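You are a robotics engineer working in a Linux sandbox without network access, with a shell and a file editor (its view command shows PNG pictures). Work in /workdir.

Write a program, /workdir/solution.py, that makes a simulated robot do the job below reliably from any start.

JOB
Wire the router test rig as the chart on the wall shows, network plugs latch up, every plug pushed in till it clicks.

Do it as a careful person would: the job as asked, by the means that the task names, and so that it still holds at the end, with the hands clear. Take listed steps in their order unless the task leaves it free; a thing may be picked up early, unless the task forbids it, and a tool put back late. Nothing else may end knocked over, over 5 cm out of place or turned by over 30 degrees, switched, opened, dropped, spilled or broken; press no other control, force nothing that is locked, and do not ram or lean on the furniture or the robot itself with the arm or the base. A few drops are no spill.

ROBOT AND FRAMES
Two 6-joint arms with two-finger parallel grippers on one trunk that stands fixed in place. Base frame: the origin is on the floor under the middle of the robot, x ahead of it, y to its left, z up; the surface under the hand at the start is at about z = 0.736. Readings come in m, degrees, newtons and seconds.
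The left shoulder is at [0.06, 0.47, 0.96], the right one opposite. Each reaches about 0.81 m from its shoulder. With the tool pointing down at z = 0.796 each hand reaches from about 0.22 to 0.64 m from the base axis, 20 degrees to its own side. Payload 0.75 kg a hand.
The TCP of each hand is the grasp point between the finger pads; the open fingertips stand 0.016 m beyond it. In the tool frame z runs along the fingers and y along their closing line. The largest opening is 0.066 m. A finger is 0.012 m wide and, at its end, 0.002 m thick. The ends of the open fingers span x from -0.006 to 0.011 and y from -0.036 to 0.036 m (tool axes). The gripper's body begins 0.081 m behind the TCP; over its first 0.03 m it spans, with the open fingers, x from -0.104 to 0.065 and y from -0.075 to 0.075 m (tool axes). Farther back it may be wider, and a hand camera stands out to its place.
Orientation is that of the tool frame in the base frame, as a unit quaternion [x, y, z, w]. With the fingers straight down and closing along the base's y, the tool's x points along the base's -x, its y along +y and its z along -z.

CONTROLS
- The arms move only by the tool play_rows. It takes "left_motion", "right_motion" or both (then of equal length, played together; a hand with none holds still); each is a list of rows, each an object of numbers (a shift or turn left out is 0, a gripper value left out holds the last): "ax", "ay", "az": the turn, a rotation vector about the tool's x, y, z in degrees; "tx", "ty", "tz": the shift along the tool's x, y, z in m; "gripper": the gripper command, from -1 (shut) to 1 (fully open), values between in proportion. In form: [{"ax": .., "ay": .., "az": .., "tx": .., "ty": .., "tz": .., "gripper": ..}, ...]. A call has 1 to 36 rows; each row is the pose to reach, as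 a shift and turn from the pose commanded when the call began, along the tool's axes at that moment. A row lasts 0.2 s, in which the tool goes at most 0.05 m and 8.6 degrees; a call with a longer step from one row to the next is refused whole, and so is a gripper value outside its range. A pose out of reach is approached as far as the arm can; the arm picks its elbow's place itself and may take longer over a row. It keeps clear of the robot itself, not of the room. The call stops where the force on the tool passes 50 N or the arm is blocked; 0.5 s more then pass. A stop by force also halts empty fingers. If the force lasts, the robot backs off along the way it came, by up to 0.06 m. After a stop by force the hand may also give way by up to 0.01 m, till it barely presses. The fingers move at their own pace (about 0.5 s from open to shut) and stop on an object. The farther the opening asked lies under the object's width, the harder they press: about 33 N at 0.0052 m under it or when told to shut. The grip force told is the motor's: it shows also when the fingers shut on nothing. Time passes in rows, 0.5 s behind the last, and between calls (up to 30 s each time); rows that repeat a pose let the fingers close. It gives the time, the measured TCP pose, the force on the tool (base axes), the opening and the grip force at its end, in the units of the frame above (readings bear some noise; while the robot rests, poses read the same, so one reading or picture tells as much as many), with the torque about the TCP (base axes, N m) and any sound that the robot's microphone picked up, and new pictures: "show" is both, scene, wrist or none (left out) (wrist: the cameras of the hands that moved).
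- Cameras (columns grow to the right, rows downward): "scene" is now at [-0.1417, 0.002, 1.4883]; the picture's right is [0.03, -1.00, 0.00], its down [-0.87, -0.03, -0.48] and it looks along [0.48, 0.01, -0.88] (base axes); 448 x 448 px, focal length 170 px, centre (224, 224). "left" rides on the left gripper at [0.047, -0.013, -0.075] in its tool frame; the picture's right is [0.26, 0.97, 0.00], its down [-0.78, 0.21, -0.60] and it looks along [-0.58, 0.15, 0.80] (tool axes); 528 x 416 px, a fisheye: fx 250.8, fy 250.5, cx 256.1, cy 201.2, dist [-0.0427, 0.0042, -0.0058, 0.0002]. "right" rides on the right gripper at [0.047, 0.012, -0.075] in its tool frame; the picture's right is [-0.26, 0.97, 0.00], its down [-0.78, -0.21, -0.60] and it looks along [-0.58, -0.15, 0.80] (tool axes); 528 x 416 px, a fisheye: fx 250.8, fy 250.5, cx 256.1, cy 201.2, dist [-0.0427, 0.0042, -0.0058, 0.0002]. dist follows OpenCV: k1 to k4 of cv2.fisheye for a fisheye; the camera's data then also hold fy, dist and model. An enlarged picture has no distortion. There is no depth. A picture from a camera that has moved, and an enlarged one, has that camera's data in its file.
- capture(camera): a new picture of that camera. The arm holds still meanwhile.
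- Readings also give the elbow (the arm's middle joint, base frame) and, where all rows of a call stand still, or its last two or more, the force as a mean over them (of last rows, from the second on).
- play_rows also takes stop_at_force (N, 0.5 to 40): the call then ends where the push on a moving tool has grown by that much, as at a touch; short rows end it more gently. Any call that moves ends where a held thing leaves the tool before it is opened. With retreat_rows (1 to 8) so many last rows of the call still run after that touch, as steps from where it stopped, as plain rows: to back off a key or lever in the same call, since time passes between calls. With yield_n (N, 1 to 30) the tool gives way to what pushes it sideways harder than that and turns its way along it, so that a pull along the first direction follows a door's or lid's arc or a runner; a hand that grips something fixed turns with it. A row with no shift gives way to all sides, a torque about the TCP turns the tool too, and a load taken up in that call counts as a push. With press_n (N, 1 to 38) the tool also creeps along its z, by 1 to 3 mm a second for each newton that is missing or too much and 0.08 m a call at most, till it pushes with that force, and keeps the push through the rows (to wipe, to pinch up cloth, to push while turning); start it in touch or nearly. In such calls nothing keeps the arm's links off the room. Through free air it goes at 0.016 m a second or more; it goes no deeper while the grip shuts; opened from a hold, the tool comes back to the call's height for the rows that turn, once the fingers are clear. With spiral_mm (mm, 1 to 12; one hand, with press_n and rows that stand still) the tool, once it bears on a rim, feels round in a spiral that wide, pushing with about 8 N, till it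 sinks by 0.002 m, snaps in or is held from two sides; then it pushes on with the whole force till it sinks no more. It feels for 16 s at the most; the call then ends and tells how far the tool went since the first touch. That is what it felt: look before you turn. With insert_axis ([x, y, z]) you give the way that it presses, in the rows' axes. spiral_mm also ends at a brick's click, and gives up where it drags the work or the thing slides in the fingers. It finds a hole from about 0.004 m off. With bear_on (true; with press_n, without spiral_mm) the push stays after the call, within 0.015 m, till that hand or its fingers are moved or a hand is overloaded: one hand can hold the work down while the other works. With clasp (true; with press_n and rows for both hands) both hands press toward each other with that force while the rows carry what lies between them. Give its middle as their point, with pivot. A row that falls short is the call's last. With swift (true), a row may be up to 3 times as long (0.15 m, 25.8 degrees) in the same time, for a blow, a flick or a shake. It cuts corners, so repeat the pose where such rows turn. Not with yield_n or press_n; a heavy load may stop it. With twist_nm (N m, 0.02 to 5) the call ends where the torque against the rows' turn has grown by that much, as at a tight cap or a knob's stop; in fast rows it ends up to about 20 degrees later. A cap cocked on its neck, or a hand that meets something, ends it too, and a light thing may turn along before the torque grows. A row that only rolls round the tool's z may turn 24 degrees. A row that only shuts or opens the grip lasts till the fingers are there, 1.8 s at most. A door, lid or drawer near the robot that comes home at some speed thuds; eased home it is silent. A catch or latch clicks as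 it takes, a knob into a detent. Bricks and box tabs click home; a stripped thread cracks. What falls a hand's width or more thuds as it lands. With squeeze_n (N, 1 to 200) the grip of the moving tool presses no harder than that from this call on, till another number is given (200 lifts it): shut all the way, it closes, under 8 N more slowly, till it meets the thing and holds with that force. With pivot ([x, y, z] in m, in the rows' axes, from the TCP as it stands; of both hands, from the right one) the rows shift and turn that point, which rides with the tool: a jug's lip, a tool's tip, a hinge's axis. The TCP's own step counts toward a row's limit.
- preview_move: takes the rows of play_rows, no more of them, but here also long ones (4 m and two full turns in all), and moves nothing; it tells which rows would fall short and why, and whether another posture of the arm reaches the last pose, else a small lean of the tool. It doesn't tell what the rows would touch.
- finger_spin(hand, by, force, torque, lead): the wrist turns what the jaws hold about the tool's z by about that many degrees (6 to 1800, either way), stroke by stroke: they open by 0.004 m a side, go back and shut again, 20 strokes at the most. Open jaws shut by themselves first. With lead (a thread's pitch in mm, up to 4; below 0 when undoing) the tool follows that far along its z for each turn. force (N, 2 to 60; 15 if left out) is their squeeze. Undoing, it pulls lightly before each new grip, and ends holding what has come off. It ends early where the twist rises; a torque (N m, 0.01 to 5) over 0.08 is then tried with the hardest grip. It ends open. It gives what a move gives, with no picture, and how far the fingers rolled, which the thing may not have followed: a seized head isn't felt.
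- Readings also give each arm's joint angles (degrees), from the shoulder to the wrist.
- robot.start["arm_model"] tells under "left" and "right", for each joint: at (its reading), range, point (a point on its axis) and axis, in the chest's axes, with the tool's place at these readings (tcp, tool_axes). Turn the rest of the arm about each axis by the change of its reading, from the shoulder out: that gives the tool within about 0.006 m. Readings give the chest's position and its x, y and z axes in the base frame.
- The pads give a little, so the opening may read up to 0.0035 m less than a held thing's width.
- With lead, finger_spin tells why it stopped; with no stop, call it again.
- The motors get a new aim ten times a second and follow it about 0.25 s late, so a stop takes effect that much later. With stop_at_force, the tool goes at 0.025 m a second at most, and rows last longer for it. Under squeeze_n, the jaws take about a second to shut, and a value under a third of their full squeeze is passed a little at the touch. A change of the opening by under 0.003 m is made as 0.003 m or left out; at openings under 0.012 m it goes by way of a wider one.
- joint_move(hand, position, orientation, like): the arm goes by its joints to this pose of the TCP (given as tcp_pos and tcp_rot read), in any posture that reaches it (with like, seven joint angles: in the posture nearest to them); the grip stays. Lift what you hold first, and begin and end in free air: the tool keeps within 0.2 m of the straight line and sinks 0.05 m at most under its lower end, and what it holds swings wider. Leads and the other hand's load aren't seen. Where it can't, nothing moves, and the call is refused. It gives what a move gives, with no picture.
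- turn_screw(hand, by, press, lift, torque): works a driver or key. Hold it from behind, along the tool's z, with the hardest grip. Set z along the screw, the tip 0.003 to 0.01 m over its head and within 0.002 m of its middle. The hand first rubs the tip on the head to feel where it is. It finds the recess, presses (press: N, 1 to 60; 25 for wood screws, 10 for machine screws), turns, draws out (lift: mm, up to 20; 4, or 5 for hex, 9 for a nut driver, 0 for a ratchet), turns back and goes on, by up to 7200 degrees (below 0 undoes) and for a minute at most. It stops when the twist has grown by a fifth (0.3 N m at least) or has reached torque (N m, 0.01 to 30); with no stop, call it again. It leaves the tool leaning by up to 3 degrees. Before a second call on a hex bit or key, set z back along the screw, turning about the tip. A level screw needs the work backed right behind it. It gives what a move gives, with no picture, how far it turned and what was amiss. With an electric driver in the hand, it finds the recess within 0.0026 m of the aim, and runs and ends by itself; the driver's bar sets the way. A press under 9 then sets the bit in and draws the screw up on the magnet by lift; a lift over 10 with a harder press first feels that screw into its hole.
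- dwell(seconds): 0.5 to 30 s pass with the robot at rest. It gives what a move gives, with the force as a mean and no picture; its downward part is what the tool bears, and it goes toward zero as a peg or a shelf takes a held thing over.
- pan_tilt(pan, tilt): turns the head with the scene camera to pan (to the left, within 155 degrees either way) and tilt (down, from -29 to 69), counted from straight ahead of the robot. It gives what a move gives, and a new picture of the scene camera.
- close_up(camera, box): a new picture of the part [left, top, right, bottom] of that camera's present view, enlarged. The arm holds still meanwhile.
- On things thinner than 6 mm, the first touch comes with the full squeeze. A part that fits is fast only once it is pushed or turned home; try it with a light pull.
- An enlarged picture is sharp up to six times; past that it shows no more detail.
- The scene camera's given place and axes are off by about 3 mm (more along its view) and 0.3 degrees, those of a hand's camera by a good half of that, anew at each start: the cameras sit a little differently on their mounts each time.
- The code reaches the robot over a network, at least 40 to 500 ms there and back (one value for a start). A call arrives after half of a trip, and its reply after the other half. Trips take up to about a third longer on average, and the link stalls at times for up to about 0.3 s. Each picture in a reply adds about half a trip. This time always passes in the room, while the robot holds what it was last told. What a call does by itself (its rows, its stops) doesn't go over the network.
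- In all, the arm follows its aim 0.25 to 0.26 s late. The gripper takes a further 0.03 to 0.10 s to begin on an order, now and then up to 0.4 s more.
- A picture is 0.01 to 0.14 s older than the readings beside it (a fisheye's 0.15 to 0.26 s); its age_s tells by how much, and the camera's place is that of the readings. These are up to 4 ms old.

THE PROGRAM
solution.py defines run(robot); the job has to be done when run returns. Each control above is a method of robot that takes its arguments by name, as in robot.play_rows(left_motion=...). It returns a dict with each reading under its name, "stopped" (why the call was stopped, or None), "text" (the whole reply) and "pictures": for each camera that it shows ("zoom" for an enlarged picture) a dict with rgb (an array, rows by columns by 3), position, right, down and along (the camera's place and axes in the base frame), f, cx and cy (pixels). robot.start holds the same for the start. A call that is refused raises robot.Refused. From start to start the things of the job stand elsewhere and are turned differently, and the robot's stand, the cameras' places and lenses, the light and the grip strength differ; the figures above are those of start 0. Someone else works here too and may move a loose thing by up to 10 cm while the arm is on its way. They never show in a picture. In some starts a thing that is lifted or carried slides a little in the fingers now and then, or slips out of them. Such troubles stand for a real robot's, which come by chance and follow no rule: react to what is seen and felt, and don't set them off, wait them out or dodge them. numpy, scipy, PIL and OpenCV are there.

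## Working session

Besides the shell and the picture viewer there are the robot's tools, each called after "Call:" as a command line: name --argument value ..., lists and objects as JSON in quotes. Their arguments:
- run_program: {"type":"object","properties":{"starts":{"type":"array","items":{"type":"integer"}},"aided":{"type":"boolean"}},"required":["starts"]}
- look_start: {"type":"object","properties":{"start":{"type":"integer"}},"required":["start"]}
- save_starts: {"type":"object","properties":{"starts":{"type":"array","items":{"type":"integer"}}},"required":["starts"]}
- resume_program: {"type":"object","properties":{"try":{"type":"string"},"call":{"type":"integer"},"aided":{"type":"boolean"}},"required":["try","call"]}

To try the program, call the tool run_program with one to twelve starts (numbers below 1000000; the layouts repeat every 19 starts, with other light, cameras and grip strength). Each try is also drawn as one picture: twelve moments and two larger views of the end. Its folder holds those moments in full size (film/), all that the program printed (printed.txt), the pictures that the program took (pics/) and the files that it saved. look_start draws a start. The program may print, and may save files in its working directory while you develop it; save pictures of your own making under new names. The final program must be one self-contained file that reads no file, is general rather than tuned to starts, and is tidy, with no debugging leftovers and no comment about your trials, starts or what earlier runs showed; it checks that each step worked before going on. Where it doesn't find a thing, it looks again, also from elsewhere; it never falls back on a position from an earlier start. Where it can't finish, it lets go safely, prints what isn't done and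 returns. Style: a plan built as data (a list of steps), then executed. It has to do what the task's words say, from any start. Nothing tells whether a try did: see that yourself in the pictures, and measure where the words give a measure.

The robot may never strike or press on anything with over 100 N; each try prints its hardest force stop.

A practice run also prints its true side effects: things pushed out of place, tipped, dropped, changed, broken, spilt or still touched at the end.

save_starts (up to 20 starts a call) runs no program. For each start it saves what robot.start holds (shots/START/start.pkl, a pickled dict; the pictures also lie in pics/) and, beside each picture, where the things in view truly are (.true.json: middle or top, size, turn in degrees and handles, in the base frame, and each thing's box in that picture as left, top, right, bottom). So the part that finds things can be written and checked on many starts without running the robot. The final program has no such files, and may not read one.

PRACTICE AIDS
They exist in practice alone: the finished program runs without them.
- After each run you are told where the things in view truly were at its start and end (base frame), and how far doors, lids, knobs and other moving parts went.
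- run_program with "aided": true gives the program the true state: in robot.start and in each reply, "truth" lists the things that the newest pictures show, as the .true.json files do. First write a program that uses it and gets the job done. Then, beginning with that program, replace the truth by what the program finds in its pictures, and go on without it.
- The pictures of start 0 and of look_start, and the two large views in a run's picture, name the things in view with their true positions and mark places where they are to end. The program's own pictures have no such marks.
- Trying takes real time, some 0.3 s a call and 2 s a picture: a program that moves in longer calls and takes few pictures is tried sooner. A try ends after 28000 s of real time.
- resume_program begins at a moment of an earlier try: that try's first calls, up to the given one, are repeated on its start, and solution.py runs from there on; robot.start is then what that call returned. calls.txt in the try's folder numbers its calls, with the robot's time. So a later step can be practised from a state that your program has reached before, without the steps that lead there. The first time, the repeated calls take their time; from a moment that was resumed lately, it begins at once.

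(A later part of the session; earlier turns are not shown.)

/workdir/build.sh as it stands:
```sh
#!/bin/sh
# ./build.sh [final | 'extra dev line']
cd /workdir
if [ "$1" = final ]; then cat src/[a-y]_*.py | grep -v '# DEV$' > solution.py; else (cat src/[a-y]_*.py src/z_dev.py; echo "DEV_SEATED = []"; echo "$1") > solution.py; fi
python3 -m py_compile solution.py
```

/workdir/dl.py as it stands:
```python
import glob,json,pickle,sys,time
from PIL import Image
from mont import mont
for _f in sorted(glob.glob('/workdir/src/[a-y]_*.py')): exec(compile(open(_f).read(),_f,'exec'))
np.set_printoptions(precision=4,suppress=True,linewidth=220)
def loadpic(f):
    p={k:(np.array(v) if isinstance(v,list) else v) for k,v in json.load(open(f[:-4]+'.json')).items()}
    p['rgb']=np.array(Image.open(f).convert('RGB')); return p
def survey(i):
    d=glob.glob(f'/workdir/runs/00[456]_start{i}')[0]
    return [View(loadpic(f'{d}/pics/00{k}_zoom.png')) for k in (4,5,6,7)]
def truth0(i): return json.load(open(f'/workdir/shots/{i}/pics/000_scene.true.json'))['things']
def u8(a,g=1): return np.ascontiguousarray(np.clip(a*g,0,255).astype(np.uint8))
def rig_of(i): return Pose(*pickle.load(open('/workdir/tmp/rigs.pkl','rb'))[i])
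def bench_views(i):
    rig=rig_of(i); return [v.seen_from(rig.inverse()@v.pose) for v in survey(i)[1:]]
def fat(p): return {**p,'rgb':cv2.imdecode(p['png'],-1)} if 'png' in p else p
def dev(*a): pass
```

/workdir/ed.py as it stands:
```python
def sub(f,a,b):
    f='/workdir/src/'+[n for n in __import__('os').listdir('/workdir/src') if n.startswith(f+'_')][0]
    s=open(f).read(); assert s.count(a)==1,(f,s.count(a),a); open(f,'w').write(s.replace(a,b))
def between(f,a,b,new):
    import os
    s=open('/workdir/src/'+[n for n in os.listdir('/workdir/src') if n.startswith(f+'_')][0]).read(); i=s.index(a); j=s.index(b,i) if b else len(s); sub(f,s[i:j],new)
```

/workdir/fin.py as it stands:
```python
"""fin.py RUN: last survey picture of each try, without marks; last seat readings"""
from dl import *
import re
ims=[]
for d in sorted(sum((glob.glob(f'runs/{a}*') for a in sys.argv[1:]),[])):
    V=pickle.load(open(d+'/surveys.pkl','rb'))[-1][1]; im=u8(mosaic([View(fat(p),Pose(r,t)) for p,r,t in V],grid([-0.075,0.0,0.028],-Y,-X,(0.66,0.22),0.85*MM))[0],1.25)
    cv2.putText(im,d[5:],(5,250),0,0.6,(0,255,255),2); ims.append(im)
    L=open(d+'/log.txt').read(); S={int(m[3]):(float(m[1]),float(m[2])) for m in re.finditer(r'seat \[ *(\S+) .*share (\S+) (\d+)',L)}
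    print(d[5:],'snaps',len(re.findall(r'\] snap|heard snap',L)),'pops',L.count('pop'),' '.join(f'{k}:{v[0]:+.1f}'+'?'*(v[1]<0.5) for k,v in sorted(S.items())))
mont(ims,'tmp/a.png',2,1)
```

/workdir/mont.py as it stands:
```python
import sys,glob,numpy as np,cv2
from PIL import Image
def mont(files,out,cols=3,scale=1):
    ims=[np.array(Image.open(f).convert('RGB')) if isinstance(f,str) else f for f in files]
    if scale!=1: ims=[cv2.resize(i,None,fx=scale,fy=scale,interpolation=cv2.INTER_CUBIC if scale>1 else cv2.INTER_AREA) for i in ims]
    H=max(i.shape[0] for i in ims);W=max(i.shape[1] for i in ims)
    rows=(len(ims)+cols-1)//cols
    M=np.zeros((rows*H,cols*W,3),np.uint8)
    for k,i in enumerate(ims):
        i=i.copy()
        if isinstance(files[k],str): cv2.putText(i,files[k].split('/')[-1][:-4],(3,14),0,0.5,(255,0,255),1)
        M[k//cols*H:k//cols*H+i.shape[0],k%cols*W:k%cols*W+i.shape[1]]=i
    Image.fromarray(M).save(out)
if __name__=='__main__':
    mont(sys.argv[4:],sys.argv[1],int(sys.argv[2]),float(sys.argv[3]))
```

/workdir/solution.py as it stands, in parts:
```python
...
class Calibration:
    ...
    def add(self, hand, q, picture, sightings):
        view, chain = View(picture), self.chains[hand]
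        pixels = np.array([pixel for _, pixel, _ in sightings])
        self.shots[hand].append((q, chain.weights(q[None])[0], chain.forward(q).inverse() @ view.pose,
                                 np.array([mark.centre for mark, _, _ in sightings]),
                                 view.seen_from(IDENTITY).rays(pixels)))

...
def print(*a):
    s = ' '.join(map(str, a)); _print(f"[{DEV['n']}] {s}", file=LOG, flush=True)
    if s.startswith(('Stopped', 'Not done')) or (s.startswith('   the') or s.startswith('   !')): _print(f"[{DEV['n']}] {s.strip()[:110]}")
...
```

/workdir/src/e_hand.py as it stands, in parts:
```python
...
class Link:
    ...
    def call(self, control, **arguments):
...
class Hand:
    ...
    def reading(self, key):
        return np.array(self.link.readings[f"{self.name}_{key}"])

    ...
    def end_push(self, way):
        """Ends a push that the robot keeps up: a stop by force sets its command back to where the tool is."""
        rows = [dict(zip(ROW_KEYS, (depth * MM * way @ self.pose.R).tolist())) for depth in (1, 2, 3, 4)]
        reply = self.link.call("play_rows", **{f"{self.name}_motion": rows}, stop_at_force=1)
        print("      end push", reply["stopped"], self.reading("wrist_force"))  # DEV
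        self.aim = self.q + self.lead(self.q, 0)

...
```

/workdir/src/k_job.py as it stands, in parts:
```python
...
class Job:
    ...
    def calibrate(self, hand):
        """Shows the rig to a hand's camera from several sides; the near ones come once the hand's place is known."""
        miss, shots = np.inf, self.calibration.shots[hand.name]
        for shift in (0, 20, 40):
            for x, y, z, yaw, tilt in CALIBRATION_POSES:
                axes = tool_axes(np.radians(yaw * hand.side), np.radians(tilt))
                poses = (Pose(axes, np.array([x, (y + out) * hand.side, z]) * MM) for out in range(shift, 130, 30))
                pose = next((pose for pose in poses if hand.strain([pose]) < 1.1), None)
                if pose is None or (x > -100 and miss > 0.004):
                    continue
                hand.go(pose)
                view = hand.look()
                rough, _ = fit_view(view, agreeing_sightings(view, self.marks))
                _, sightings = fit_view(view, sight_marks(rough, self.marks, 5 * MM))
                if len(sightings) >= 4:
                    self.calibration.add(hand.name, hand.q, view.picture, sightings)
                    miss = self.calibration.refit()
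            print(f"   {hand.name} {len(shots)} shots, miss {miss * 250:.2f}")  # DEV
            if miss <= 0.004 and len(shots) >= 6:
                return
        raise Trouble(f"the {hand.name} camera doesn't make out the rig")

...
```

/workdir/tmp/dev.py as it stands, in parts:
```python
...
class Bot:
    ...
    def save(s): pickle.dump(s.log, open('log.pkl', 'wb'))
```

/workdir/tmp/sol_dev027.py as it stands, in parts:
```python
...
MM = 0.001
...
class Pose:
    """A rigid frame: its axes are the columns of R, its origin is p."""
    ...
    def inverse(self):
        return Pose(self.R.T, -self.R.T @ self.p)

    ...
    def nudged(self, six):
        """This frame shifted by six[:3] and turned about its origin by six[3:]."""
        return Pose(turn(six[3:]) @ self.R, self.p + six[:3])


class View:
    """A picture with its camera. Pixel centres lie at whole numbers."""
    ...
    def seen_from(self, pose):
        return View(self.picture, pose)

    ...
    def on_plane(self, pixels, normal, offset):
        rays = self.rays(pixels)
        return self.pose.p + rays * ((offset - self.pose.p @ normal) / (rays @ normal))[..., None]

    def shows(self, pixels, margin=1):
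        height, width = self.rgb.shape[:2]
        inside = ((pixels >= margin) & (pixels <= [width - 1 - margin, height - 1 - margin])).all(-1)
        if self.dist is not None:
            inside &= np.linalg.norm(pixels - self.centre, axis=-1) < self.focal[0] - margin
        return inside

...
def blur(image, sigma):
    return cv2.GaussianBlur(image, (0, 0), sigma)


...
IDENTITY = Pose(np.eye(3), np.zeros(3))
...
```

Call:
run_program --starts '[39,40,41,44,45,46,48,66]'

```text
start 39: the program ran to its end; ended at 1239 s after 554 calls; force stops 1, the hardest at 50 N; side effects: none; picture: runs/032_start39/film.png
truly, at the start (base frame, m): blue network lead middle [0.279, 0.34, 0.735]; blue network plug middle [0.346, 0.379, 0.738], turned -76.0 degrees; blue network plug middle [0.356, 0.338, 0.738], turned -76.0 degrees; yellow network lead middle [0.329, -0.002, 0.735]; yellow network plug middle [0.425, 0.029, 0.738], turned -87.0 degrees; yellow network plug middle [0.437, 0.002, 0.738], turned -78.0 degrees; green network lead middle [0.262, -0.189, 0.737]; green network plug middle [0.341, -0.184, 0.739], turned -102.0 degrees; green network plug middle [0.324, -0.235, 0.738], turned -110.0 degrees; power lead middle [0.351, 0.25, 0.734]; power plug middle [0.434, 0.234, 0.737], turned -132.0 degrees; power plug middle [0.43, 0.178, 0.737], turned -135.0 degrees; power lead middle [0.303, 0.07, 0.734]; power plug middle [0.358, 0.143, 0.737], turned -56.0 degrees; power plug middle [0.405, 0.103, 0.737], turned -65.0 degrees; power lead middle [0.297, -0.124, 0.734]
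truly, at the end (base frame, m): blue network lead middle [0.372, 0.307, 0.756]; blue network plug middle [0.441, 0.357, 0.762], turned -87.0 degrees; blue network plug middle [0.445, 0.264, 0.762], turned -88.0 degrees; yellow network lead middle [0.374, 0.067, 0.751]; yellow network plug middle [0.448, 0.195, 0.762], turned -86.0 degrees; yellow network plug middle [0.459, -0.053, 0.762], turned -89.0 degrees; green network lead middle [0.392, -0.164, 0.758]; power lead middle [0.367, 0.21, 0.754]; power plug middle [0.44, 0.319, 0.762], turned -87.0 degrees; power plug middle [0.449, 0.107, 0.762], turned -88.0 degrees; power lead middle [0.358, 0.113, 0.747]; power plug middle [0.448, 0.16, 0.762], turned -88.0 degrees; power plug middle [0.452, 0.071, 0.762], turned -88.0 degrees; power lead middle [0.362, 0.009, 0.75]; power plug middle [0.454, 0.035, 0.762], turned -87.0 degrees; power plug middle [0.456, -0.018, 0.763], turned -86.0 degrees
[344] the plug is not fully in switch 1
[357] the fingers stand 2.9 mm apart, so they don't hold the plug
[477] the plug is not in switch 5 V
[486] the plug lies otherwise than it seemed
18 moves, 1326 s

start 40: the program ran to its end; ended at 1068 s after 508 calls; force stops 3, the hardest at 50 N; side effects: none; picture: runs/032_start40/film.png
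truly, at the start (base frame, m): blue network lead middle [0.259, 0.365, 0.74]; blue network plug middle [0.329, 0.396, 0.743], turned -82.0 degrees; blue network plug middle [0.335, 0.355, 0.743], turned -82.0 degrees; yellow network lead middle [0.346, 0.059, 0.739]; yellow network plug middle [0.442, 0.102, 0.743], turned -77.0 degrees; yellow network plug middle [0.452, 0.061, 0.743], turned -77.0 degrees; green network lead middle [0.327, -0.075, 0.744]; green network plug middle [0.414, -0.105, 0.743], turned -97.0 degrees; green network plug middle [0.321, -0.148, 0.743], turned -162.0 degrees; power lead middle [0.31, 0.376, 0.741]; power plug middle [0.415, 0.378, 0.742], turned -117.0 degrees; power plug middle [0.353, 0.268, 0.742], turned -149.0 degrees; power lead middle [0.271, 0.108, 0.739]; power plug middle [0.335, 0.189, 0.742], turned -42.0 degrees; power plug middle [0.368, 0.124, 0.742], turned -61.0 degrees; power lead middle [0.282, -0.083, 0.739]
truly, at the end (base frame, m): blue network lead middle [0.379, 0.355, 0.761]; blue network plug middle [0.445, 0.41, 0.767], turned -82.0 degrees; blue network plug middle [0.456, 0.317, 0.767], turned -84.0 degrees; yellow network lead middle [0.398, 0.116, 0.756]; yellow network plug middle [0.463, 0.249, 0.767], turned -82.0 degrees; yellow network plug middle [0.491, 0.001, 0.767], turned -85.0 degrees; green network lead middle [0.432, -0.113, 0.761]; power lead middle [0.384, 0.257, 0.755]; power plug middle [0.448, 0.372, 0.767], turned -84.0 degrees; power plug middle [0.471, 0.161, 0.767], turned -85.0 degrees; power lead middle [0.378, 0.161, 0.751]; power plug middle [0.466, 0.213, 0.767], turned -83.0 degrees; power plug middle [0.474, 0.125, 0.767], turned -84.0 degrees; power lead middle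 [0.389, 0.054, 0.755]; power plug middle [0.486, 0.036, 0.766], turned -84.0 degrees; switch plate middle [0.177, 0.639, 0.749], turned -84.0 degrees
[195] the plug is not fully in switch 1
[210] the fingers stand 3.0 mm apart, so they don't hold the plug
16 moves, 1224 s

start 41: the program ran to its end; ended at 876 s after 424 calls; force stops 0; side effects: none; picture: runs/032_start41/film.png
truly, at the start (base frame, m): blue network lead middle [0.351, 0.21, 0.736]; blue network plug middle [0.42, 0.244, 0.737], turned -80.0 degrees; blue network plug middle [0.427, 0.203, 0.737], turned -79.0 degrees; yellow network lead middle [0.311, -0.029, 0.734]; yellow network plug middle [0.423, -0.005, 0.737], turned -87.0 degrees; yellow network plug middle [0.406, -0.065, 0.737], turned -89.0 degrees; green network lead middle [0.242, -0.207, 0.735]; green network plug middle [0.321, -0.205, 0.737], turned -118.0 degrees; green network plug middle [0.298, -0.253, 0.738], turned -89.0 degrees; power lead middle [0.272, 0.165, 0.734]; power plug middle [0.363, 0.202, 0.737], turned -82.0 degrees; power plug middle [0.368, 0.16, 0.737], turned -79.0 degrees; power lead middle [0.329, 0.107, 0.735]; power plug middle [0.422, 0.069, 0.737], turned -122.0 degrees; power plug middle [0.392, 0.039, 0.737], turned -124.0 degrees; power lead middle [0.287, -0.081, 0.736]
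truly, at the end (base frame, m): blue network lead middle [0.407, 0.247, 0.754]; blue network plug middle [0.483, 0.286, 0.761], turned -96.0 degrees; blue network plug middle [0.473, 0.193, 0.761], turned -96.0 degrees; yellow network lead middle [0.372, 0.01, 0.749]; yellow network plug middle [0.465, 0.125, 0.761], turned -94.0 degrees; yellow network plug middle [0.439, -0.123, 0.761], turned -98.0 degrees; green network lead middle [0.356, -0.219, 0.756]; power lead middle [0.39, 0.145, 0.752]; power plug middle [0.477, 0.248, 0.762], turned -96.0 degrees; power plug middle [0.454, 0.037, 0.762], turned -97.0 degrees; power lead middle [0.365, 0.06, 0.746]; power plug middle [0.46, 0.089, 0.762], turned -96.0 degrees; power plug middle [0.451, 0.001, 0.761], turned -96.0 degrees; power lead middle [0.35, -0.053, 0.75]; power plug middle [0.447, -0.035, 0.762], turned -96.0 degrees; power plug middle [0.441, -0.088, 0.762], turned -96.0 degrees
12 moves, 944 s

start 44: the program ran to its end; ended at 1090 s after 517 calls; force stops 2, the hardest at 50 N; side effects: none; picture: runs/032_start44/film.png
truly, at the start (base frame, m): blue network lead middle [0.343, 0.374, 0.729]; blue network plug middle [0.419, 0.38, 0.732], turned -103.0 degrees; blue network plug middle [0.407, 0.326, 0.732], turned -118.0 degrees; yellow network lead middle [0.324, -0.106, 0.731]; yellow network plug middle [0.392, -0.025, 0.732], turned -39.0 degrees; yellow network plug middle [0.431, -0.09, 0.732], turned -89.0 degrees; green network lead middle [0.268, -0.247, 0.729]; green network plug middle [0.347, -0.238, 0.732], turned -114.0 degrees; green network plug middle [0.328, -0.288, 0.732], turned -82.0 degrees; power lead middle [0.323, 0.118, 0.728];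 power plug middle [0.412, 0.159, 0.732], turned -78.0 degrees; power plug middle [0.422, 0.083, 0.732], turned -101.0 degrees; power lead middle [0.27, 0.046, 0.728]; power plug middle [0.388, 0.06, 0.732], turned -88.0 degrees; power plug middle [0.319, 0.044, 0.732], turned -52.0 degrees; power lead middle [0.295, -0.156, 0.728]
truly, at the end (base frame, m): blue network lead middle [0.391, 0.233, 0.749]; blue network plug middle [0.462, 0.28, 0.756], turned -89.0 degrees; blue network plug middle [0.462, 0.187, 0.756], turned -91.0 degrees; yellow network lead middle [0.382, -0.006, 0.746]; yellow network plug middle [0.462, 0.118, 0.756], turned -89.0 degrees; yellow network plug middle [0.462, -0.131, 0.756], turned -92.0 degrees; green network lead middle [0.389, -0.235, 0.75]; power lead middle [0.383, 0.138, 0.745]; power plug middle [0.46, 0.242, 0.757], turned -89.0 degrees; power plug middle [0.46, 0.03, 0.756], turned -91.0 degrees; power lead middle [0.369, 0.035, 0.74]; power plug middle [0.46, 0.083, 0.756], turned -90.0 degrees; power plug middle [0.46, -0.006, 0.756], turned -90.0 degrees; power lead middle [0.366, -0.07, 0.744]; power plug middle [0.459, -0.043, 0.757], turned -89.0 degrees; power plug middle [0.46, -0.096, 0.757], turned -90.0 degrees
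[135] the plug is not fully in router WAN
16 moves, 1258 s

start 45: the program ran to its end; ended at 923 s after 479 calls; force stops 1, the hardest at 50 N; side effects: none; picture: runs/032_start45/film.png
truly, at the start (base frame, m): blue network lead middle [0.259, 0.258, 0.744]; blue network plug middle [0.332, 0.279, 0.747], turned -88.0 degrees; blue network plug middle [0.332, 0.242, 0.747], turned -92.0 degrees; yellow network lead middle [0.287, -0.144, 0.745]; yellow network plug middle [0.381, -0.094, 0.747], turned -75.0 degrees; yellow network plug middle [0.393, -0.142, 0.747], turned -78.0 degrees; green network lead middle [0.28, -0.274, 0.744]; green network plug middle [0.353, -0.251, 0.747], turned -89.0 degrees; green network plug middle [0.354, -0.293, 0.747], turned -89.0 degrees; power lead middle [0.295, 0.189, 0.743]; power plug middle [0.382, 0.174, 0.746], turned -143.0 degrees; power plug middle [0.367, 0.11, 0.746], turned -132.0 degrees; power lead middle [0.261, 0.002, 0.743]; power plug middle [0.351, 0.034, 0.746], turned -70.0 degrees; power plug middle [0.353, 0.005, 0.746], turned -98.0 degrees; power lead middle [0.255, -0.2, 0.743]
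truly, at the end (base frame, m): blue network lead middle [0.388, 0.208, 0.766]; blue network plug middle [0.462, 0.251, 0.771], turned -93.0 degrees; blue network plug middle [0.457, 0.158, 0.771], turned -94.0 degrees; yellow network lead middle [0.367, -0.031, 0.759]; yellow network plug middle [0.454, 0.089, 0.771], turned -92.0 degrees; yellow network plug middle [0.441, -0.16, 0.771], turned -95.0 degrees; green network lead middle [0.362, -0.264, 0.767]; power lead middle [0.375, 0.108, 0.762]; power plug middle [0.457, 0.213, 0.771], turned -92.0 degrees; power plug middle [0.447, 0.0, 0.771], turned -92.0 degrees; power lead middle [0.356, 0.01, 0.754]; power plug middle [0.449, 0.053, 0.771], turned -92.0 degrees; power plug middle [0.445, -0.035, 0.771], turned -93.0 degrees; power lead middle [0.349, -0.096, 0.758]; power plug middle [0.443, -0.071, 0.771], turned -92.0 degrees; power plug middle [0.441, -0.124, 0.771], turned -93.0 degrees
[149] the plug sits askew in the fingers
15 moves, 1063 s

start 46: the program ran to its end; ended at 1005 s after 543 calls; force stops 0; side effects: none; picture: runs/032_start46/film.png
truly, at the start (base frame, m): blue network lead middle [0.32, 0.297, 0.729]; blue network plug middle [0.406, 0.31, 0.732], turned -82.0 degrees; blue network plug middle [0.372, 0.248, 0.732], turned -113.0 degrees; yellow network lead middle [0.335, 0.036, 0.731]; yellow network plug middle [0.438, 0.006, 0.732], turned -127.0 degrees; yellow network plug middle [0.399, -0.055, 0.732], turned -133.0 degrees; green network lead middle [0.352, -0.208, 0.729]; green network plug middle [0.422, -0.177, 0.732], turned -83.0 degrees; green network plug middle [0.427, -0.219, 0.732], turned -83.0 degrees; power lead middle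 [0.301, 0.102, 0.728]; power plug middle [0.387, 0.148, 0.731], turned -75.0 degrees; power plug middle [0.398, 0.107, 0.731], turned -75.0 degrees; power lead middle [0.264, 0.028, 0.728]; power plug middle [0.35, 0.046, 0.731], turned -98.0 degrees; power plug middle [0.364, 0.024, 0.731], turned -80.0 degrees; power lead middle [0.27, -0.064, 0.728]
truly, at the end (base frame, m): blue network lead middle [0.379, 0.238, 0.748]; blue network plug middle [0.449, 0.286, 0.756], turned -88.0 degrees; blue network plug middle [0.451, 0.193, 0.756], turned -90.0 degrees; yellow network lead middle [0.373, -0.002, 0.746]; yellow network plug middle [0.452, 0.124, 0.756], turned -87.0 degrees; yellow network plug middle [0.456, -0.125, 0.756], turned -90.0 degrees; green network lead middle [0.385, -0.232, 0.751]; green network plug middle [0.457, -0.194, 0.756], turned -88.0 degrees; power lead middle [0.373, 0.142, 0.747]; power plug middle [0.448, 0.248, 0.756], turned -88.0 degrees; power plug middle [0.451, 0.036, 0.756], turned -90.0 degrees; power lead middle [0.358, 0.043, 0.747]; power plug middle [0.45, 0.089, 0.756], turned -89.0 degrees; power plug middle [0.452, 0.0, 0.756], turned -90.0 degrees; power lead middle [0.36, -0.061, 0.74]; power plug middle [0.453, -0.037, 0.756], turned -89.0 degrees
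19 moves, 1217 s

start 48: the program ran to its end; ended at 1209 s after 538 calls; force stops 2, the hardest at 50 N; side effects: none; picture: runs/032_start48/film.png
truly, at the start (base frame, m): blue network lead middle [0.364, 0.389, 0.73]; blue network plug middle [0.422, 0.321, 0.733], turned -137.0 degrees; yellow network lead middle [0.28, -0.009, 0.731]; yellow network plug middle [0.382, 0.008, 0.733], turned -101.0 degrees; yellow network plug middle [0.383, -0.057, 0.733], turned -106.0 degrees; green network lead middle [0.273, -0.194, 0.73]; green network plug middle [0.338, -0.221, 0.733], turned -139.0 degrees; green network plug middle [0.329, -0.247, 0.733], turned -118.0 degrees; power lead middle [0.303, 0.226, 0.73]; power plug middle [0.396, 0.217, 0.733], turned -118.0 degrees; power plug middle [0.374, 0.141, 0.733], turned -132.0 degrees; power lead middle [0.293, 0.061, 0.73]; power plug middle [0.361, 0.076, 0.733], turned -103.0 degrees; power plug middle [0.405, 0.057, 0.733], turned -88.0 degrees; power lead middle [0.265, -0.079, 0.73]; power plug middle [0.351, -0.107, 0.733], turned -125.0 degrees
truly, at the end (base frame, m): blue network lead middle [0.4, 0.25, 0.749]; blue network plug middle [0.472, 0.292, 0.757], turned -92.0 degrees; blue network plug middle [0.468, 0.199, 0.758], turned -94.0 degrees; yellow network lead middle [0.377, 0.009, 0.748]; yellow network plug middle [0.464, 0.13, 0.757], turned -90.0 degrees; yellow network plug middle [0.453, -0.119, 0.757], turned -95.0 degrees; green network lead middle [0.375, -0.225, 0.753]; green network plug middle [0.449, -0.188, 0.758], turned -91.0 degrees; power lead middle [0.386, 0.151, 0.752]; power plug middle [0.469, 0.254, 0.758], turned -92.0 degrees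; power plug middle [0.459, 0.042, 0.758], turned -93.0 degrees; power lead middle [0.367, 0.055, 0.742]; power plug middle [0.461, 0.095, 0.758], turned -93.0 degrees; power plug middle [0.456, 0.006, 0.758], turned -93.0 degrees; power lead middle [0.36, -0.052, 0.742]; power plug middle [0.454, -0.03, 0.757], turned -94.0 degrees
[76] the plug is not fully in power unit 5 V
[233] the plug is not fully in router LAN 2
18 moves, 1334 s

start 66: the program ran to its end; ended at 1215 s after 582 calls; force stops 1, the hardest at 50 N; side effects: none; picture: runs/032_start66/film.png
truly, at the start (base frame, m): blue network lead middle [0.28, 0.186, 0.733]; blue network plug middle [0.342, 0.23, 0.735], turned -71.0 degrees; blue network plug middle [0.357, 0.192, 0.735], turned -70.0 degrees; yellow network lead middle [0.284, -0.017, 0.734]; yellow network plug middle [0.388, -0.076, 0.735], turned -124.0 degrees; yellow network plug middle [0.272, -0.134, 0.735], turned -172.0 degrees; green network lead middle [0.243, -0.263, 0.732]; green network plug middle [0.316, -0.242, 0.735], turned -90.0 degrees; green network plug middle [0.316, -0.284, 0.735], turned -90.0 degrees; power lead middle [0.305, 0.122, 0.731]; power plug middle [0.401, 0.128, 0.734], turned -98.0 degrees; power plug middle [0.395, 0.086, 0.734], turned -99.0 degrees; power lead middle [0.288, 0.022, 0.732]; power plug middle [0.379, -0.028, 0.735], turned -120.0 degrees; power plug middle [0.362, -0.003, 0.734], turned -95.0 degrees; power lead middle [0.308, -0.205, 0.731]
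truly, at the end (base frame, m): blue network lead middle [0.402, 0.206, 0.752]; blue network plug middle [0.478, 0.244, 0.759], turned -96.0 degrees; blue network plug middle [0.468, 0.151, 0.759], turned -97.0 degrees; yellow network lead middle [0.367, -0.033, 0.751]; yellow network plug middle [0.46, 0.083, 0.759], turned -96.0 degrees; green network lead middle [0.347, -0.262, 0.754]; power lead middle [0.383, 0.11, 0.749]; power plug middle [0.471, 0.207, 0.759], turned -96.0 degrees; power plug middle [0.448, -0.005, 0.759], turned -97.0 degrees; power lead middle [0.367, 0.016, 0.745]; power plug middle [0.443, -0.04, 0.759], turned -98.0 degrees; power plug middle [0.453, 0.048, 0.759], turned -96.0 degrees; power lead middle [0.344, -0.105, 0.751]; power plug middle [0.433, -0.128, 0.759], turned 81.0 degrees; power plug middle [0.439, -0.077, 0.759], turned 85.0 degrees; switch plate middle [0.269, 0.528, 0.741], turned -97.0 degrees
[421] the plug is not fully in router LAN 2
[433] the fingers stand 2.7 mm apart, so they don't hold the plug
[495] the plug is not fully in switch 5 V
20 moves, 1374 s
```

```bash
cd /workdir; python3 fin.py 032 | cut -c1-32; python3 -c "
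from PIL import Image
im=Image.open('tmp/a.png'); im.resize((im.width*3//4,im.height*3//4),Image.LANCZOS).save('tmp/a.png')"
```

```text
032_start39 snaps 12 pops 0 0:+0
032_start40 snaps 12 pops 0 0:+0
032_start41 snaps 12 pops 0 0:+0
032_start44 snaps 12 pops 0 0:+0
032_start45 snaps 12 pops 0 0:-0
032_start46 snaps 12 pops 0 0:-0
032_start48 snaps 12 pops 0 0:-0
032_start66 snaps 12 pops 0 0:+0
```

View /workdir/tmp/a.png

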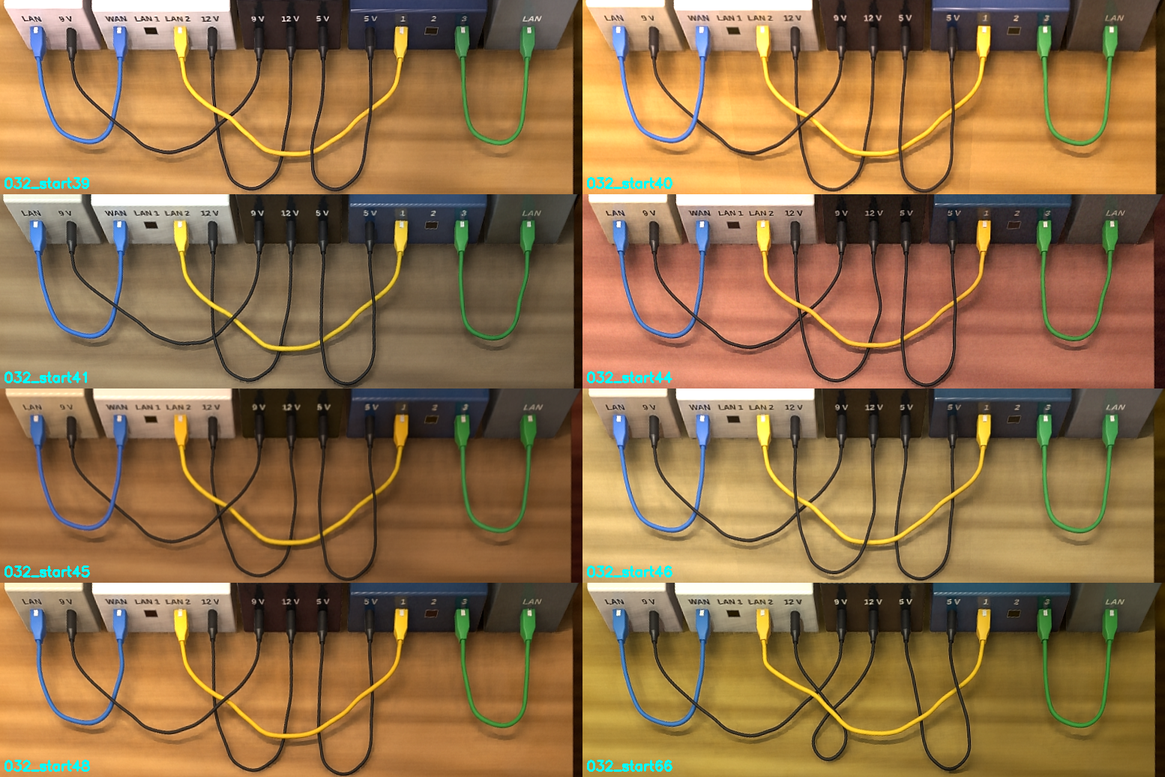

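```bash
cd /workdir; for r in 027 029 032; do for d in runs/${r}_*; do grep -A8 "push home: [ybg][elr][lue]" $d/log.txt | grep -E "seat|shut|press|at " | head -12 | sed -E 's/  +/ /g; s/\): it sank.*//; s/at .*(tilt [0-9]+).*(grip [0-9]+).*/\n'"${d: -2}"' \1 \2/; s/seat (\[[^]]*\]).*/seat \1/; s/^\[[0-9]+\]//' | tr '\n' ' ' | cut -c1-330; echo; done; done | grep . ; grep -n "neck" src/d_plug.py; grep -n "^SHAPES" -A12 src/d_plug.py
```

```text
  34 tilt 25 grip 44  seat [-6.9 0.1 0.7]  shut [ 0.6 -0.1 -0.4] gap 8.7  press [ 6.4 -0.5 -0.3] -> [ 8.6 1.9 -2.2] None   press [ 8.6 1.9 -2.2] -> [11.8 2.3 -1.9] snap   seat [-0.7 0.3 0.6] 
  35 tilt 25 grip 44  seat [-6.4 0.3 0.5]  shut [-0.1 -0.7 -1.5] gap 6.2  press [ 6.2 -2.2 -1.1] -> [11.1 -3.4 -2.4] snap : it sank and bears again, or is held from  seat [0.7 1.1 0.4] 
  36 tilt 25 grip 44  seat [-7.2 0.8 0.4]  shut [ 0. -0.3 0.3] gap 7.9  press [ 5.8 -1.2 -0.4] -> [11.6 2.5 -1.4] snap   seat [-0.3 0.6 0.4] 
  37 tilt 25 grip 44  seat [-5.5 -0.3 0.2]  shut [ 0.4 -0.4 0. ] gap 8.6  press [ 7.4 -0.1 0.2] -> [11.6 1.6 -2.3] snap   seat [-0.2 -0.4 0.3] 
  47 tilt 25 grip 44  seat [-6.1 0.1 0.2]  shut [-0.6 -0.5 -0.9] gap 6.6  press [ 4.7 0.6 -1. ] -> [ 6. 3.9 -2.7] None  
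  49 tilt 25 grip 44  seat [-5.8 0.3 0.7]  shut [ 0.1 0.5 -0.7] gap 7.6  press [6.9 0.3 0.2] -> [12.3 1.9 -0.8] snap   seat [-0.3 -0.2 0.4] 
  39 tilt 25 grip 44  seat [-5.3 0.4 0.6]  shut [-2.8 0.9 -3. ] gap 2.9   39 tilt 18 grip 28 
  40 tilt 32 grip 44  seat [-4.8 -0. 0.4]  shut [-2.5 1.1 -2.6] gap 3.0  stop stopped in row 3 (right hand): the force on the tool passed its limit at 50 N (the readings are from after the stop); the commanded pose is now the measured one   40 tilt 40 grip 27  seat [-6.7 0.4 0.2]  shut [-0.5 0.4 1.3] gap 12.9  press [ 6.1 -0.2 0
  44 tilt 25 grip 44  seat [-5.6 0.1 0.2]  shut [0.6 1.2 0. ] gap 8.2  press [ 6.9 -0.1 -0.7] -> [12.1 -3.4 -1.1] snap : it sank and bears again, or is held from  seat [ 0.5 0.3 -0. ] 
  48 tilt 25 grip 44  seat [-5.7 0.2 0.1]  shut [ 0.4 -1. -1.9] gap 7.3  press [ 6.6 -1. 1. ] -> [ 9.1 -2.9 -0.2] None  
  66 tilt 25 grip 44  seat [-6.4 0.3 0.3]  shut [-2.4 -1.7 -1.5] gap 2.7   66 tilt 32 grip 25 
21:    neck: float
31:SHAPES = {
32-    "network": Shape(13 * MM, 45 * MM, 14 * MM, 12 * MM, 25 * MM, 44 * MM, True, (
33-        ("head", solid((0, 5.0, 3.25, 0.01), (1, 5.86, 4.06, 0.01), (13.05, 5.86, 4.06, 0.01))),
34-        ("body", solid((13.05, 7, 6.08, 1.6), (33, 7, 6.08, 1.6), (40, 4.2, 4.28, 1.5))),
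35-        ("body", solid((40, 4.2, 4.28, 1.5), (45, 3.55, 3.62, 1.5))),
36-        ("latch", LATCH))),
37-    "power": Shape(9 * MM, 41.5 * MM, 11 * MM, 11 * MM, 21.5 * MM, 40 * MM, False, (
38-        ("head", solid((0, 1.68), (1.6, 2.75), (9.1, 2.75))),
39-        ("body", solid((9.1, 5.58), (31.3, 5.58), (34.3, 3.8))),
40-        ("body", solid((34.3, 3.8), (41.5, 3.0))))),
41-}
42-
43-
```

```bash
cd /workdir && python3 - <<'EOF'
from ed import sub
sub('d','25 * MM, 44 * MM, True','25 * MM, 42.5 * MM, True')
sub('d','21.5 * MM, 40 * MM, False','21.5 * MM, 39 * MM, False')
EOF
sed -n '45,200p' src/b_rig.py; cat src/g_chart.py
```

```text
    off = np.abs(points[..., 1:] - socket.centre[1:])
    if socket.kind == "power":
        return np.linalg.norm(off, axis=-1) - POWER_MOUTH
    return (off - NETWORK_MOUTH).max(-1)


def drawn_front(points, step):
    """The brightness that the devices' fronts are expected to have at these points."""
    image = np.full(points.shape[:2], 0.3, np.float32)
    for device in DEVICES:
        image[(points[..., 1] < device.left) & (points[..., 1] > device.right)] = device.shade
    for socket in SOCKETS:
        out = outside_mouth(socket, points)
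        for edge, shade in ((MOUTH_RIM, 0.5), (0.0, 0.14)):
            image += np.clip(0.5 + (edge - out) / step, 0, 1).astype(np.float32) * (shade - image)
    return np.log(image)


def match(image, template):
    return peak(cv2.matchTemplate(image.astype(np.float32), template.astype(np.float32), cv2.TM_CCOEFF_NORMED))


def rough_rig(views):
    """Searches the bench for the row of sockets; gives the rig's frame in the base frame."""
    step, best = 1.5 * MM, (-1.0, None)
    front = grid([0, 0, SOCKET_HEIGHT - 4 * MM], -Y, -Z, (0.62, 0.028), step)
    template = blur(drawn_front(front, step), 1.0)
    template = template - 0.8 * blur(template, 6)
    middle = np.array([0.48, 0.06, BENCH_GUESS + SOCKET_HEIGHT - 4 * MM])
    level = blur(log_grey(mosaic(views, grid(middle, -Y, -X, (1.1, 0.6), MM))[0]), 0.8)
    for yaw in np.radians(np.arange(-20, 20.1, 0.5)):
        ahead, left = heading(yaw), heading(yaw + np.pi / 2)
        off = grid(np.zeros(3), -left, -0.82 * ahead, (1.0, 0.3), step).astype(np.float32) / MM
        image = cv2.remap(level, 550 - off[..., 1], 300 - off[..., 0], cv2.INTER_LINEAR)
        score, place = match(image - 0.8 * blur(image, 6), template)
        if score > best[0]:
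            origin = middle - step * (place[0] * left + place[1] * 0.82 * ahead)
            best = score, Pose(turn(yaw * Z), np.array([origin[0], origin[1], BENCH_GUESS]))
    return best


def socket_sightings(views, reach):
    """Where each socket shows in views that are placed in the rig's frame."""
    step, sightings = 0.4 * MM, []
    for socket in SOCKETS:
        size = np.array([22, 17] if socket.kind == "network" else [15, 15]) * MM
        template = drawn_front(grid(socket.centre, -Y, -Z, size, step), step)
        template = cv2.GaussianBlur(template, (0, 0), sigmaX=1.1, sigmaY=1.6)
        for view in views:
            colours, inside = view.sample(grid(socket.centre, -Y, -Z, size + 2 * reach, step))
            score, place = match(log_grey(colours), template)
            if inside.all() and score > 0.55:
                sightings.append((socket, view, view.project(socket.centre - step * np.array([0, *place]))))
    return sightings


def find_rig(views):
    """The rig's frame in the base frame as the head camera has it, or None."""
    score, rig = rough_rig(views)
    if score < 0.4:
        return None
    for reach in (9 * MM, 3 * MM):
        sightings = socket_sightings([view.seen_from(rig.inverse() @ view.pose) for view in views], reach)

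        def misses(q):
            moved = Pose(np.eye(3), np.zeros(3)).nudged(q)
            off = [view.project(moved(socket.centre)) - seen for socket, view, seen in sightings]
            return np.r_[np.ravel(off) / 0.3, q[2] / 0.02, q[3] / 0.003, q[4] / 0.0001]

        if len({socket for socket, _, _ in sightings}) < 9:
            return None
        fit = least_squares(misses, np.zeros(6), loss="soft_l1", x_scale=0.01)
        rig = rig @ Pose(np.eye(3), np.zeros(3)).nudged(fit.x)
    return rig if np.median(np.abs(fit.fun)) < 2 else None


# ---------------------------------------------------------------- the chart

WALL = 0.2
CHART_MIDDLE = np.array([WALL, 0.0, 0.27])


@dataclass(frozen=True)
class Connection:
    colour: str
    sockets: tuple

    def __str__(self):
        return f"{self.colour} lead from {self.sockets[0].name} to {self.sockets[1].name}"


def drawn_chart(scale):
    """The lower part of the chart's row of boxes, round the middle of their lower edge."""
    points = grid(np.zeros(3), -Y, -Z, (0.64 * scale, 0.07 * scale), MM) / scale
    image = np.full(points.shape[:2], 0.9, np.float32)
    for device in DEVICES:
        image[(points[..., 1] < device.left) & (points[..., 1] > device.right) & (points[..., 2] > 0)] = device.shade
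    for socket in SOCKETS:
        image[np.abs(points[..., 1:] - [socket.y, 20 * MM]).max(-1) < 8 * MM] = 0.15
    return np.log(blur(image, 1.0))


def ink_colour(ink):
    """The name of an ink, from the share of red, green and blue light that it gives back."""
    red, green, blue = np.log(ink + 0.05)
    tints = {"blue": blue - max(red, green), "green": green - max(red, blue), "yellow": min(red, green) - blue}
    colour = max(tints, key=tints.get)
    return colour if tints[colour] > 0.25 else "black"


def read_chart(views):
    """The connections that the chart shows, or None where it can't be read."""
    rgb, _ = mosaic(views, grid(CHART_MIDDLE, -Y, -Z, (0.9, 0.45), MM))
    (score, place), scale = max(((match(log_grey(rgb), drawn_chart(scale)), scale) for scale in np.arange(0.7, 1.1, 0.007)),
                                key=lambda found: found[0][0])
    if score < 0.6:
        return None
    edge = CHART_MIDDLE - MM * np.array([0, *place])
    rgb, _ = mosaic(views, grid(edge - 0.08 * scale * Z, -Y, -Z, (0.64 * scale, 0.15 * scale), MM))
    light = blur(rgb, 0.6) / (blur(cv2.morphologyEx(blur(rgb, 1.0), cv2.MORPH_CLOSE, disc(15)), 3) + 1)
    inked = cv2.dilate((light.min(-1) < 0.62).astype(np.uint8), disc(5)) > 0
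    columns = {socket: round(inked.shape[1] / 2 - socket.y * scale / MM) for socket in SOCKETS}
    guesses = []
    for a, b in itertools.combinations(SOCKETS, 2):
        left, right = columns[a], columns[b]
        for level in range(10, inked.shape[0] - 14):
            strokes = inked[:level, left], inked[level, left:right], inked[:level, right]
            beyond = (inked[level, left - 14:left - 7], inked[level, right + 7:right + 14],
                      inked[level + 7:level + 14, left], inked[level + 7:level + 14, right])
            if a.kind == b.kind and strokes[1].mean() > 0.7:
                worth = min(s.mean() for s in strokes) - 0.5 * max(s.mean() for s in beyond)
                guesses.append((worth - 0.1 * light[level, left:right].min(-1).mean(), a, b, level))
    connections, taken = [], set()
    for worth, a, b, level in sorted(guesses, key=lambda guess: -guess[0]):
        if worth > 0.55 and not {a, b} & taken:
            taken |= {a, b}
            connections.append(Connection(ink_colour(np.median(light[level, columns[a]:columns[b]], 0)), (a, b)))
    wired = {socket for socket in SOCKETS if inked[2:16, columns[socket]].mean() > 0.7}
    fitting = all(kind_of(c.colour) == c.sockets[0].kind for c in connections)
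    return connections if connections and fitting and wired == taken else None
```

```bash
cd /workdir && ./build.sh final && wc -l solution.py && awk 'length>130' solution.py | wc -l && grep -n -i -E "dev|debug|trial|run [0-9]|start [0-9]|pickle|open\(|truth" solution.py | grep -v -i device | cut -c1-140; cat > tmp/lint.py <<'EOF'
import ast,builtins,re,collections
src=open('solution.py').read(); t=ast.parse(src)
words=collections.Counter(re.findall(r'\w+',src))
defs=set()
for n in ast.walk(t):
    if isinstance(n,(ast.FunctionDef,ast.ClassDef)): defs.add(n.name)
    if isinstance(n,ast.Name) and isinstance(n.ctx,ast.Store): defs.add(n.id)
    if isinstance(n,ast.arg): defs.add(n.arg)
    if isinstance(n,(ast.Import,ast.ImportFrom)): defs|={a.asname or a.name for a in n.names}
    if isinstance(n,ast.ExceptHandler) and n.name: defs.add(n.name)
print('unused',[d for d in defs if words[d]==1])
print('undefined',{n.id for n in ast.walk(t) if isinstance(n,ast.Name) and n.id not in defs and not hasattr(builtins,n.id)})
for f in ast.walk(t):
    if isinstance(f,ast.FunctionDef):
        st={n.id for n in ast.walk(f) if isinstance(n,ast.Name) and isinstance(n.ctx,ast.Store)}|{a.arg for a in f.args.args}
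        ld={n.id for n in ast.walk(f) if isinstance(n,ast.Name) and isinstance(n.ctx,ast.Load)}
        if st-ld-{'_','self'}: print('local',f.name,st-ld-{'_','self'})
st={n.attr for n in ast.walk(t) if isinstance(n,ast.Attribute) and isinstance(n.ctx,ast.Store)}; ld={n.attr for n in ast.walk(t) if isinstance(n,ast.Attribute) and isinstance(n.ctx,ast.Load)}
print('attrs',st-ld)
EOF
python3 tmp/lint.py
```

```text
2313 solution.py
21
1503:    def in_the_open(self, pose, shape):
1580:                if (np.linalg.norm(plug.collar - place.p - pull) > behind + 18 * MM and self.in_the_open(end, plug.shape)
1751:            if (self.in_the_open(pose, shape) and self.has_slack(plug, pose(-shape.length * X)) and self.has_room(tool, 28 * MM)
unused ['__matmul__', '__str__', 'on_plane', 'run', '__call__']
undefined set()
local end_push {'reply'}
attrs set()
```

```bash
cd /workdir && ./build.sh && ls runs/032_start39/pics | head -16 | tr '\n' ' '; grep -n "def loadpic" -A5 dl.py; for d in runs/02[79]_* runs/032_*; do grep -h "shots" $d/log.txt | sed -E 's/\[[0-9]+\] +//; s/ shots, miss//' | tr '\n' ' '; echo -n "| "; done
```

```text
000_left.json 000_left.png 000_right.json 000_right.png 000_scene.json 000_scene.png 003_scene.json 003_scene.png 004_zoom.json 004_zoom.png 005_zoom.json 005_zoom.png 006_zoom.json 006_zoom.png 007_zoom.json 007_zoom.png 6:def loadpic(f):
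7-    p={k:(np.array(v) if isinstance(v,list) else v) for k,v in json.load(open(f[:-4]+'.json')).items()}
8-    p['rgb']=np.array(Image.open(f).convert('RGB')); return p
9-def survey(i):
10-    d=glob.glob(f'/workdir/runs/00[456]_start{i}')[0]
11-    return [View(loadpic(f'{d}/pics/00{k}_zoom.png')) for k in (4,5,6,7)]
left 8 0.34 right 8 0.43 | left 8 0.18 right 8 0.23 | left 8 0.20 right 8 0.23 | left 8 0.29 right 8 0.27 | left 8 0.21 right 8 0.21 | left 8 0.20 right 8 0.21 | left 8 0.21 right 8 0.26 | left 8 0.24 right 8 0.25 | left 8 0.28 right 8 0.24 | left 8 0.26 right 8 0.26 | left 8 0.18 right 8 0.20 | left 8 0.24 right 8 0.24 | left 8 0.21 right 8 0.26 | left 8 0.19 right 8 0.21 | left 8 0.18 right 8 0.20 | left 8 0.24 right 8 0.24 | left 8 0.18 right 8 0.22 | left 8 0.24 right 8 0.29 | left 8 0.25 right 8 0.26 | left 8 0.19 right 8 0.21 | 
```

```bash
cd /workdir && cat > tmp/m1.py <<'EOF'
import dl
from dl import *
G=dl.__dict__; M={}; G['M']=M
s=open('src/b_rig.py').read(); s=s[s.index('def find_rig'):]
s=s.replace("    if score < 0.4:","    M['rough']=score\n    if score < 0.4:").replace("    return rig if","    M['n']=len({s for s,_,_ in sightings}); M['res']=np.median(np.abs(fit.fun))\n    return rig if"); exec(s,G)
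s=open('src/g_chart.py').read(); s=s[s.index('def ink_colour'):]
s=s.replace("    if score < 0.6:","    M['chart']=score\n    if score < 0.6:").replace("    return colour if","    M.setdefault('t',[]).append(tints[colour])\n    return colour if").replace("            taken |= {a, b}","            taken |= {a, b}; M['worth']=worth"); exec(s,G)
rng=np.random.default_rng(0)
def spoil(p,k):
    if k: p['rgb']=np.clip(blur(p['rgb'].astype(np.float32),1.0)*[0.6,1.35][k-1]*rng.uniform(0.88,1.12,3)+rng.normal(0,4,p['rgb'].shape),0,255).astype(np.uint8)
    return View(p)
want=None
for k in (0,1,2):
    rows=[];bad=[]
    for d in sorted(glob.glob('runs/02[279]_*')+glob.glob('runs/032_*')):
        M.clear(); V=[spoil(loadpic(f'{d}/pics/00{i}_zoom.png'),k) for i in range(4,9)]
        rig=G['find_rig'](V[:3]); c=rig and G['read_chart']([v.seen_from(rig.inverse()@v.pose) for v in V[3:]])
        want=want or set(c)
        if not c or set(c)!=want: bad.append((d[-2:],bool(rig),c and len(c),{a:np.round(b,2) for a,b in M.items() if a!='t'})); continue
        t=sorted(M['t']); rows.append([M['rough'],M['n'],M['res'],M['chart'],M['worth'],t[2],t[3]])
    r=np.array(rows); print(k,len(r),'min',r.min(0).round(2).tolist(),'max',r.max(0).round(2).tolist()); [print('  ',b) for b in bad[:8]]
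EOF
PYTHONPATH=$PYTHONPATH:/workdir python3 tmp/m1.py | sed 's/np.float[0-9]*//g; s/np.int64//g'
```

```text
0 26 min [0.79, 13.0, 0.05, 0.72, 0.97, -0.0, 0.48] max [0.89, 14.0, 0.14, 0.81, 0.98, 0.17, 0.65]
1 26 min [0.79, 9.0, 0.06, 0.81, 0.97, -0.01, 0.43] max [0.89, 14.0, 0.23, 0.84, 0.97, 0.14, 0.59]
2 26 min [0.78, 10.0, 0.06, 0.82, 0.96, 0.0, 0.36] max [0.88, 14.0, 0.15, 0.84, 0.97, 0.11, 0.61]
```

```bash
cd /workdir && grep -n "^IDENTITY" src/*.py; python3 - <<'EOF'
from ed import sub, between
sub('g','tints[colour] > 0.25','tints[colour] > 0.29')
sub('b','in sightings}) < 9:','in sightings}) < 8:')
sub('b','moved = Pose(np.eye(3), np.zeros(3)).nudged(q)','moved = IDENTITY.nudged(q)')
sub('b','rig @ Pose(np.eye(3), np.zeros(3)).nudged(fit.x)','rig @ IDENTITY.nudged(fit.x)')
between('a','    def on_plane(','    def shows(','')
sub('e','''        reply = self.link.call("play_rows", **{f"{self.name}_motion": rows}, stop_at_force=1)
        print("      end push", reply["stopped"], self.reading("wrist_force"))  # DEV
''','''        self.link.call("play_rows", **{f"{self.name}_motion": rows}, stop_at_force=1)
''')
between('j','''                print("      timeout"''','''                hand.end_push(X)''','')
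EOF
grep -n -v "# DEV$" src/[a-k]_*.py | awk -F: '{l=$0; sub(/^[^:]*:[^:]*:/,"",l); if (length(l)>130) print substr($1,5,1) ":" l}' | sed 's/:  */: /'; grep -n "\.rays(" src/*.py | cut -c1-100
```

```text
src/c_arm.py:7:IDENTITY = Pose(np.eye(3), np.zeros(3))
f: elif better and all(0.6 < plug.score > other.score - 0.18 and plug.pose.R[:, 0] @ other.pose.R[:, 0] < 0.9 for other in better):
h: return [Lead(pair, min((total for leads, total in totals.items() if pair not in leads), default=np.inf) - totals[best], worth[pair][2])
i: return {other for other in SOCKETS if socket.kind == "network" and right.y < other.y < left.y and abs(other.y - socket.y) < 0.1}
i: outcome = 6 * crowding(clutter, easy.tool(end), 28 * MM) + 0.4 * abs(yaw_of(end)) + 6 * abs(end.p[1] - socket.y)
i: pulls = [pull for pull in pulls if (point + pull)[0] < -0.06 and self.is_seen(point + pull) and self.has_slack(plug, point + pull)]
i: cost = 9 + 10 * np.linalg.norm(point - plug.middle) + 3 * sum(np.linalg.norm(point - other) < 12 * MM for other in tried)
i: options.append((cost + 6 * trodden - 2 * min(caught, 1) + self.passing(place, pull) + 30 * opening, place, pull, opening))
i: steps = [self.priced(Step(action, plug, plug.socket, hold, cost + own)) for own, hold in self.socket_holds(plug.socket, grip)]
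i: return self.in_socket(action, plug, plug.shape.neck if action == "push home" and pushes != 1 else plug.shape.grip + 2 * MM, -20)
i: if all(plug.socket == (socket if socket in self.filled else None) for _, _, ends in rows for plug, socket in ends):
i: cost = 12 * self.blocking(connection) + 3 * sum(covering(connection, plug.pinch) for plug in self.holds if plug not in lead.plugs)
i: onward = [hold for _, hold in self.socket_holds(step.socket, shape.grip + 2.5 * MM)] + [step.hold] * (step.action == "lay aside")
j: ((-4, 0, 4), (-3, 0, 3), 2.4 * MM), (range(-12, 13, 4), range(-16, 17, 4), 6 * MM), (range(-36, 25, 6), (-12, 0, 12), 10 * MM))
j: pose, share = find_plug(view, shape, [seated_pose(socket).shifted(-3.6 * MM * X)], [6 * MM, 2.4 * MM, 0, 0, 0, 0], doubt, inside_devices)
j: drooping = [Pose(turn(np.radians(droop) * -Y), socket.centre) @ IDENTITY.shifted(3.5 * MM * X) for droop in range(-6, 25, 6)]
j: other, better = find_plug(view, shape, drooping, [2.4 * MM, 3.6 * MM, 0, 0, 0, 0.14], doubt * [0.4, 1, 2, 1, 2, 5], inside_devices)
j: level = Pose(turn((roll_of(pose) - wrap(4 * roll_of(pose)) / 4) * X), max(self.shape.height / 2, self.step.plug.pinch[2]) * Z)
j: if (height > 60 * MM or not crossing) and all(clearance(tool(gripper_points(self.shape.width))) > 10 * MM for tool in tools[12:]):
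j: step.place = place or lying(step.plug.pose.p * [1, 1, 0] + BITE * Z - 0.05 * X * bool(step.plug.socket), step.plug.pose.R[:, 0])
k: if (known.colour == plug.colour and known.glance and not known.socket and known.glance.R[:, 0] @ plug.pose.R[:, 0] > 0.95
k: self.inspect(hand, step.plug, step.socket, SHORT_IF_CLICKED if work.clicked else SHORT_IF_PRESSED if pressed else -np.inf)
src/c_arm.py:113:    seen = view.rays([pixel for _, pixel, _ in sightings])
src/c_arm.py:189:                                 view.seen_from(IDENTITY).rays(pixels)))
```

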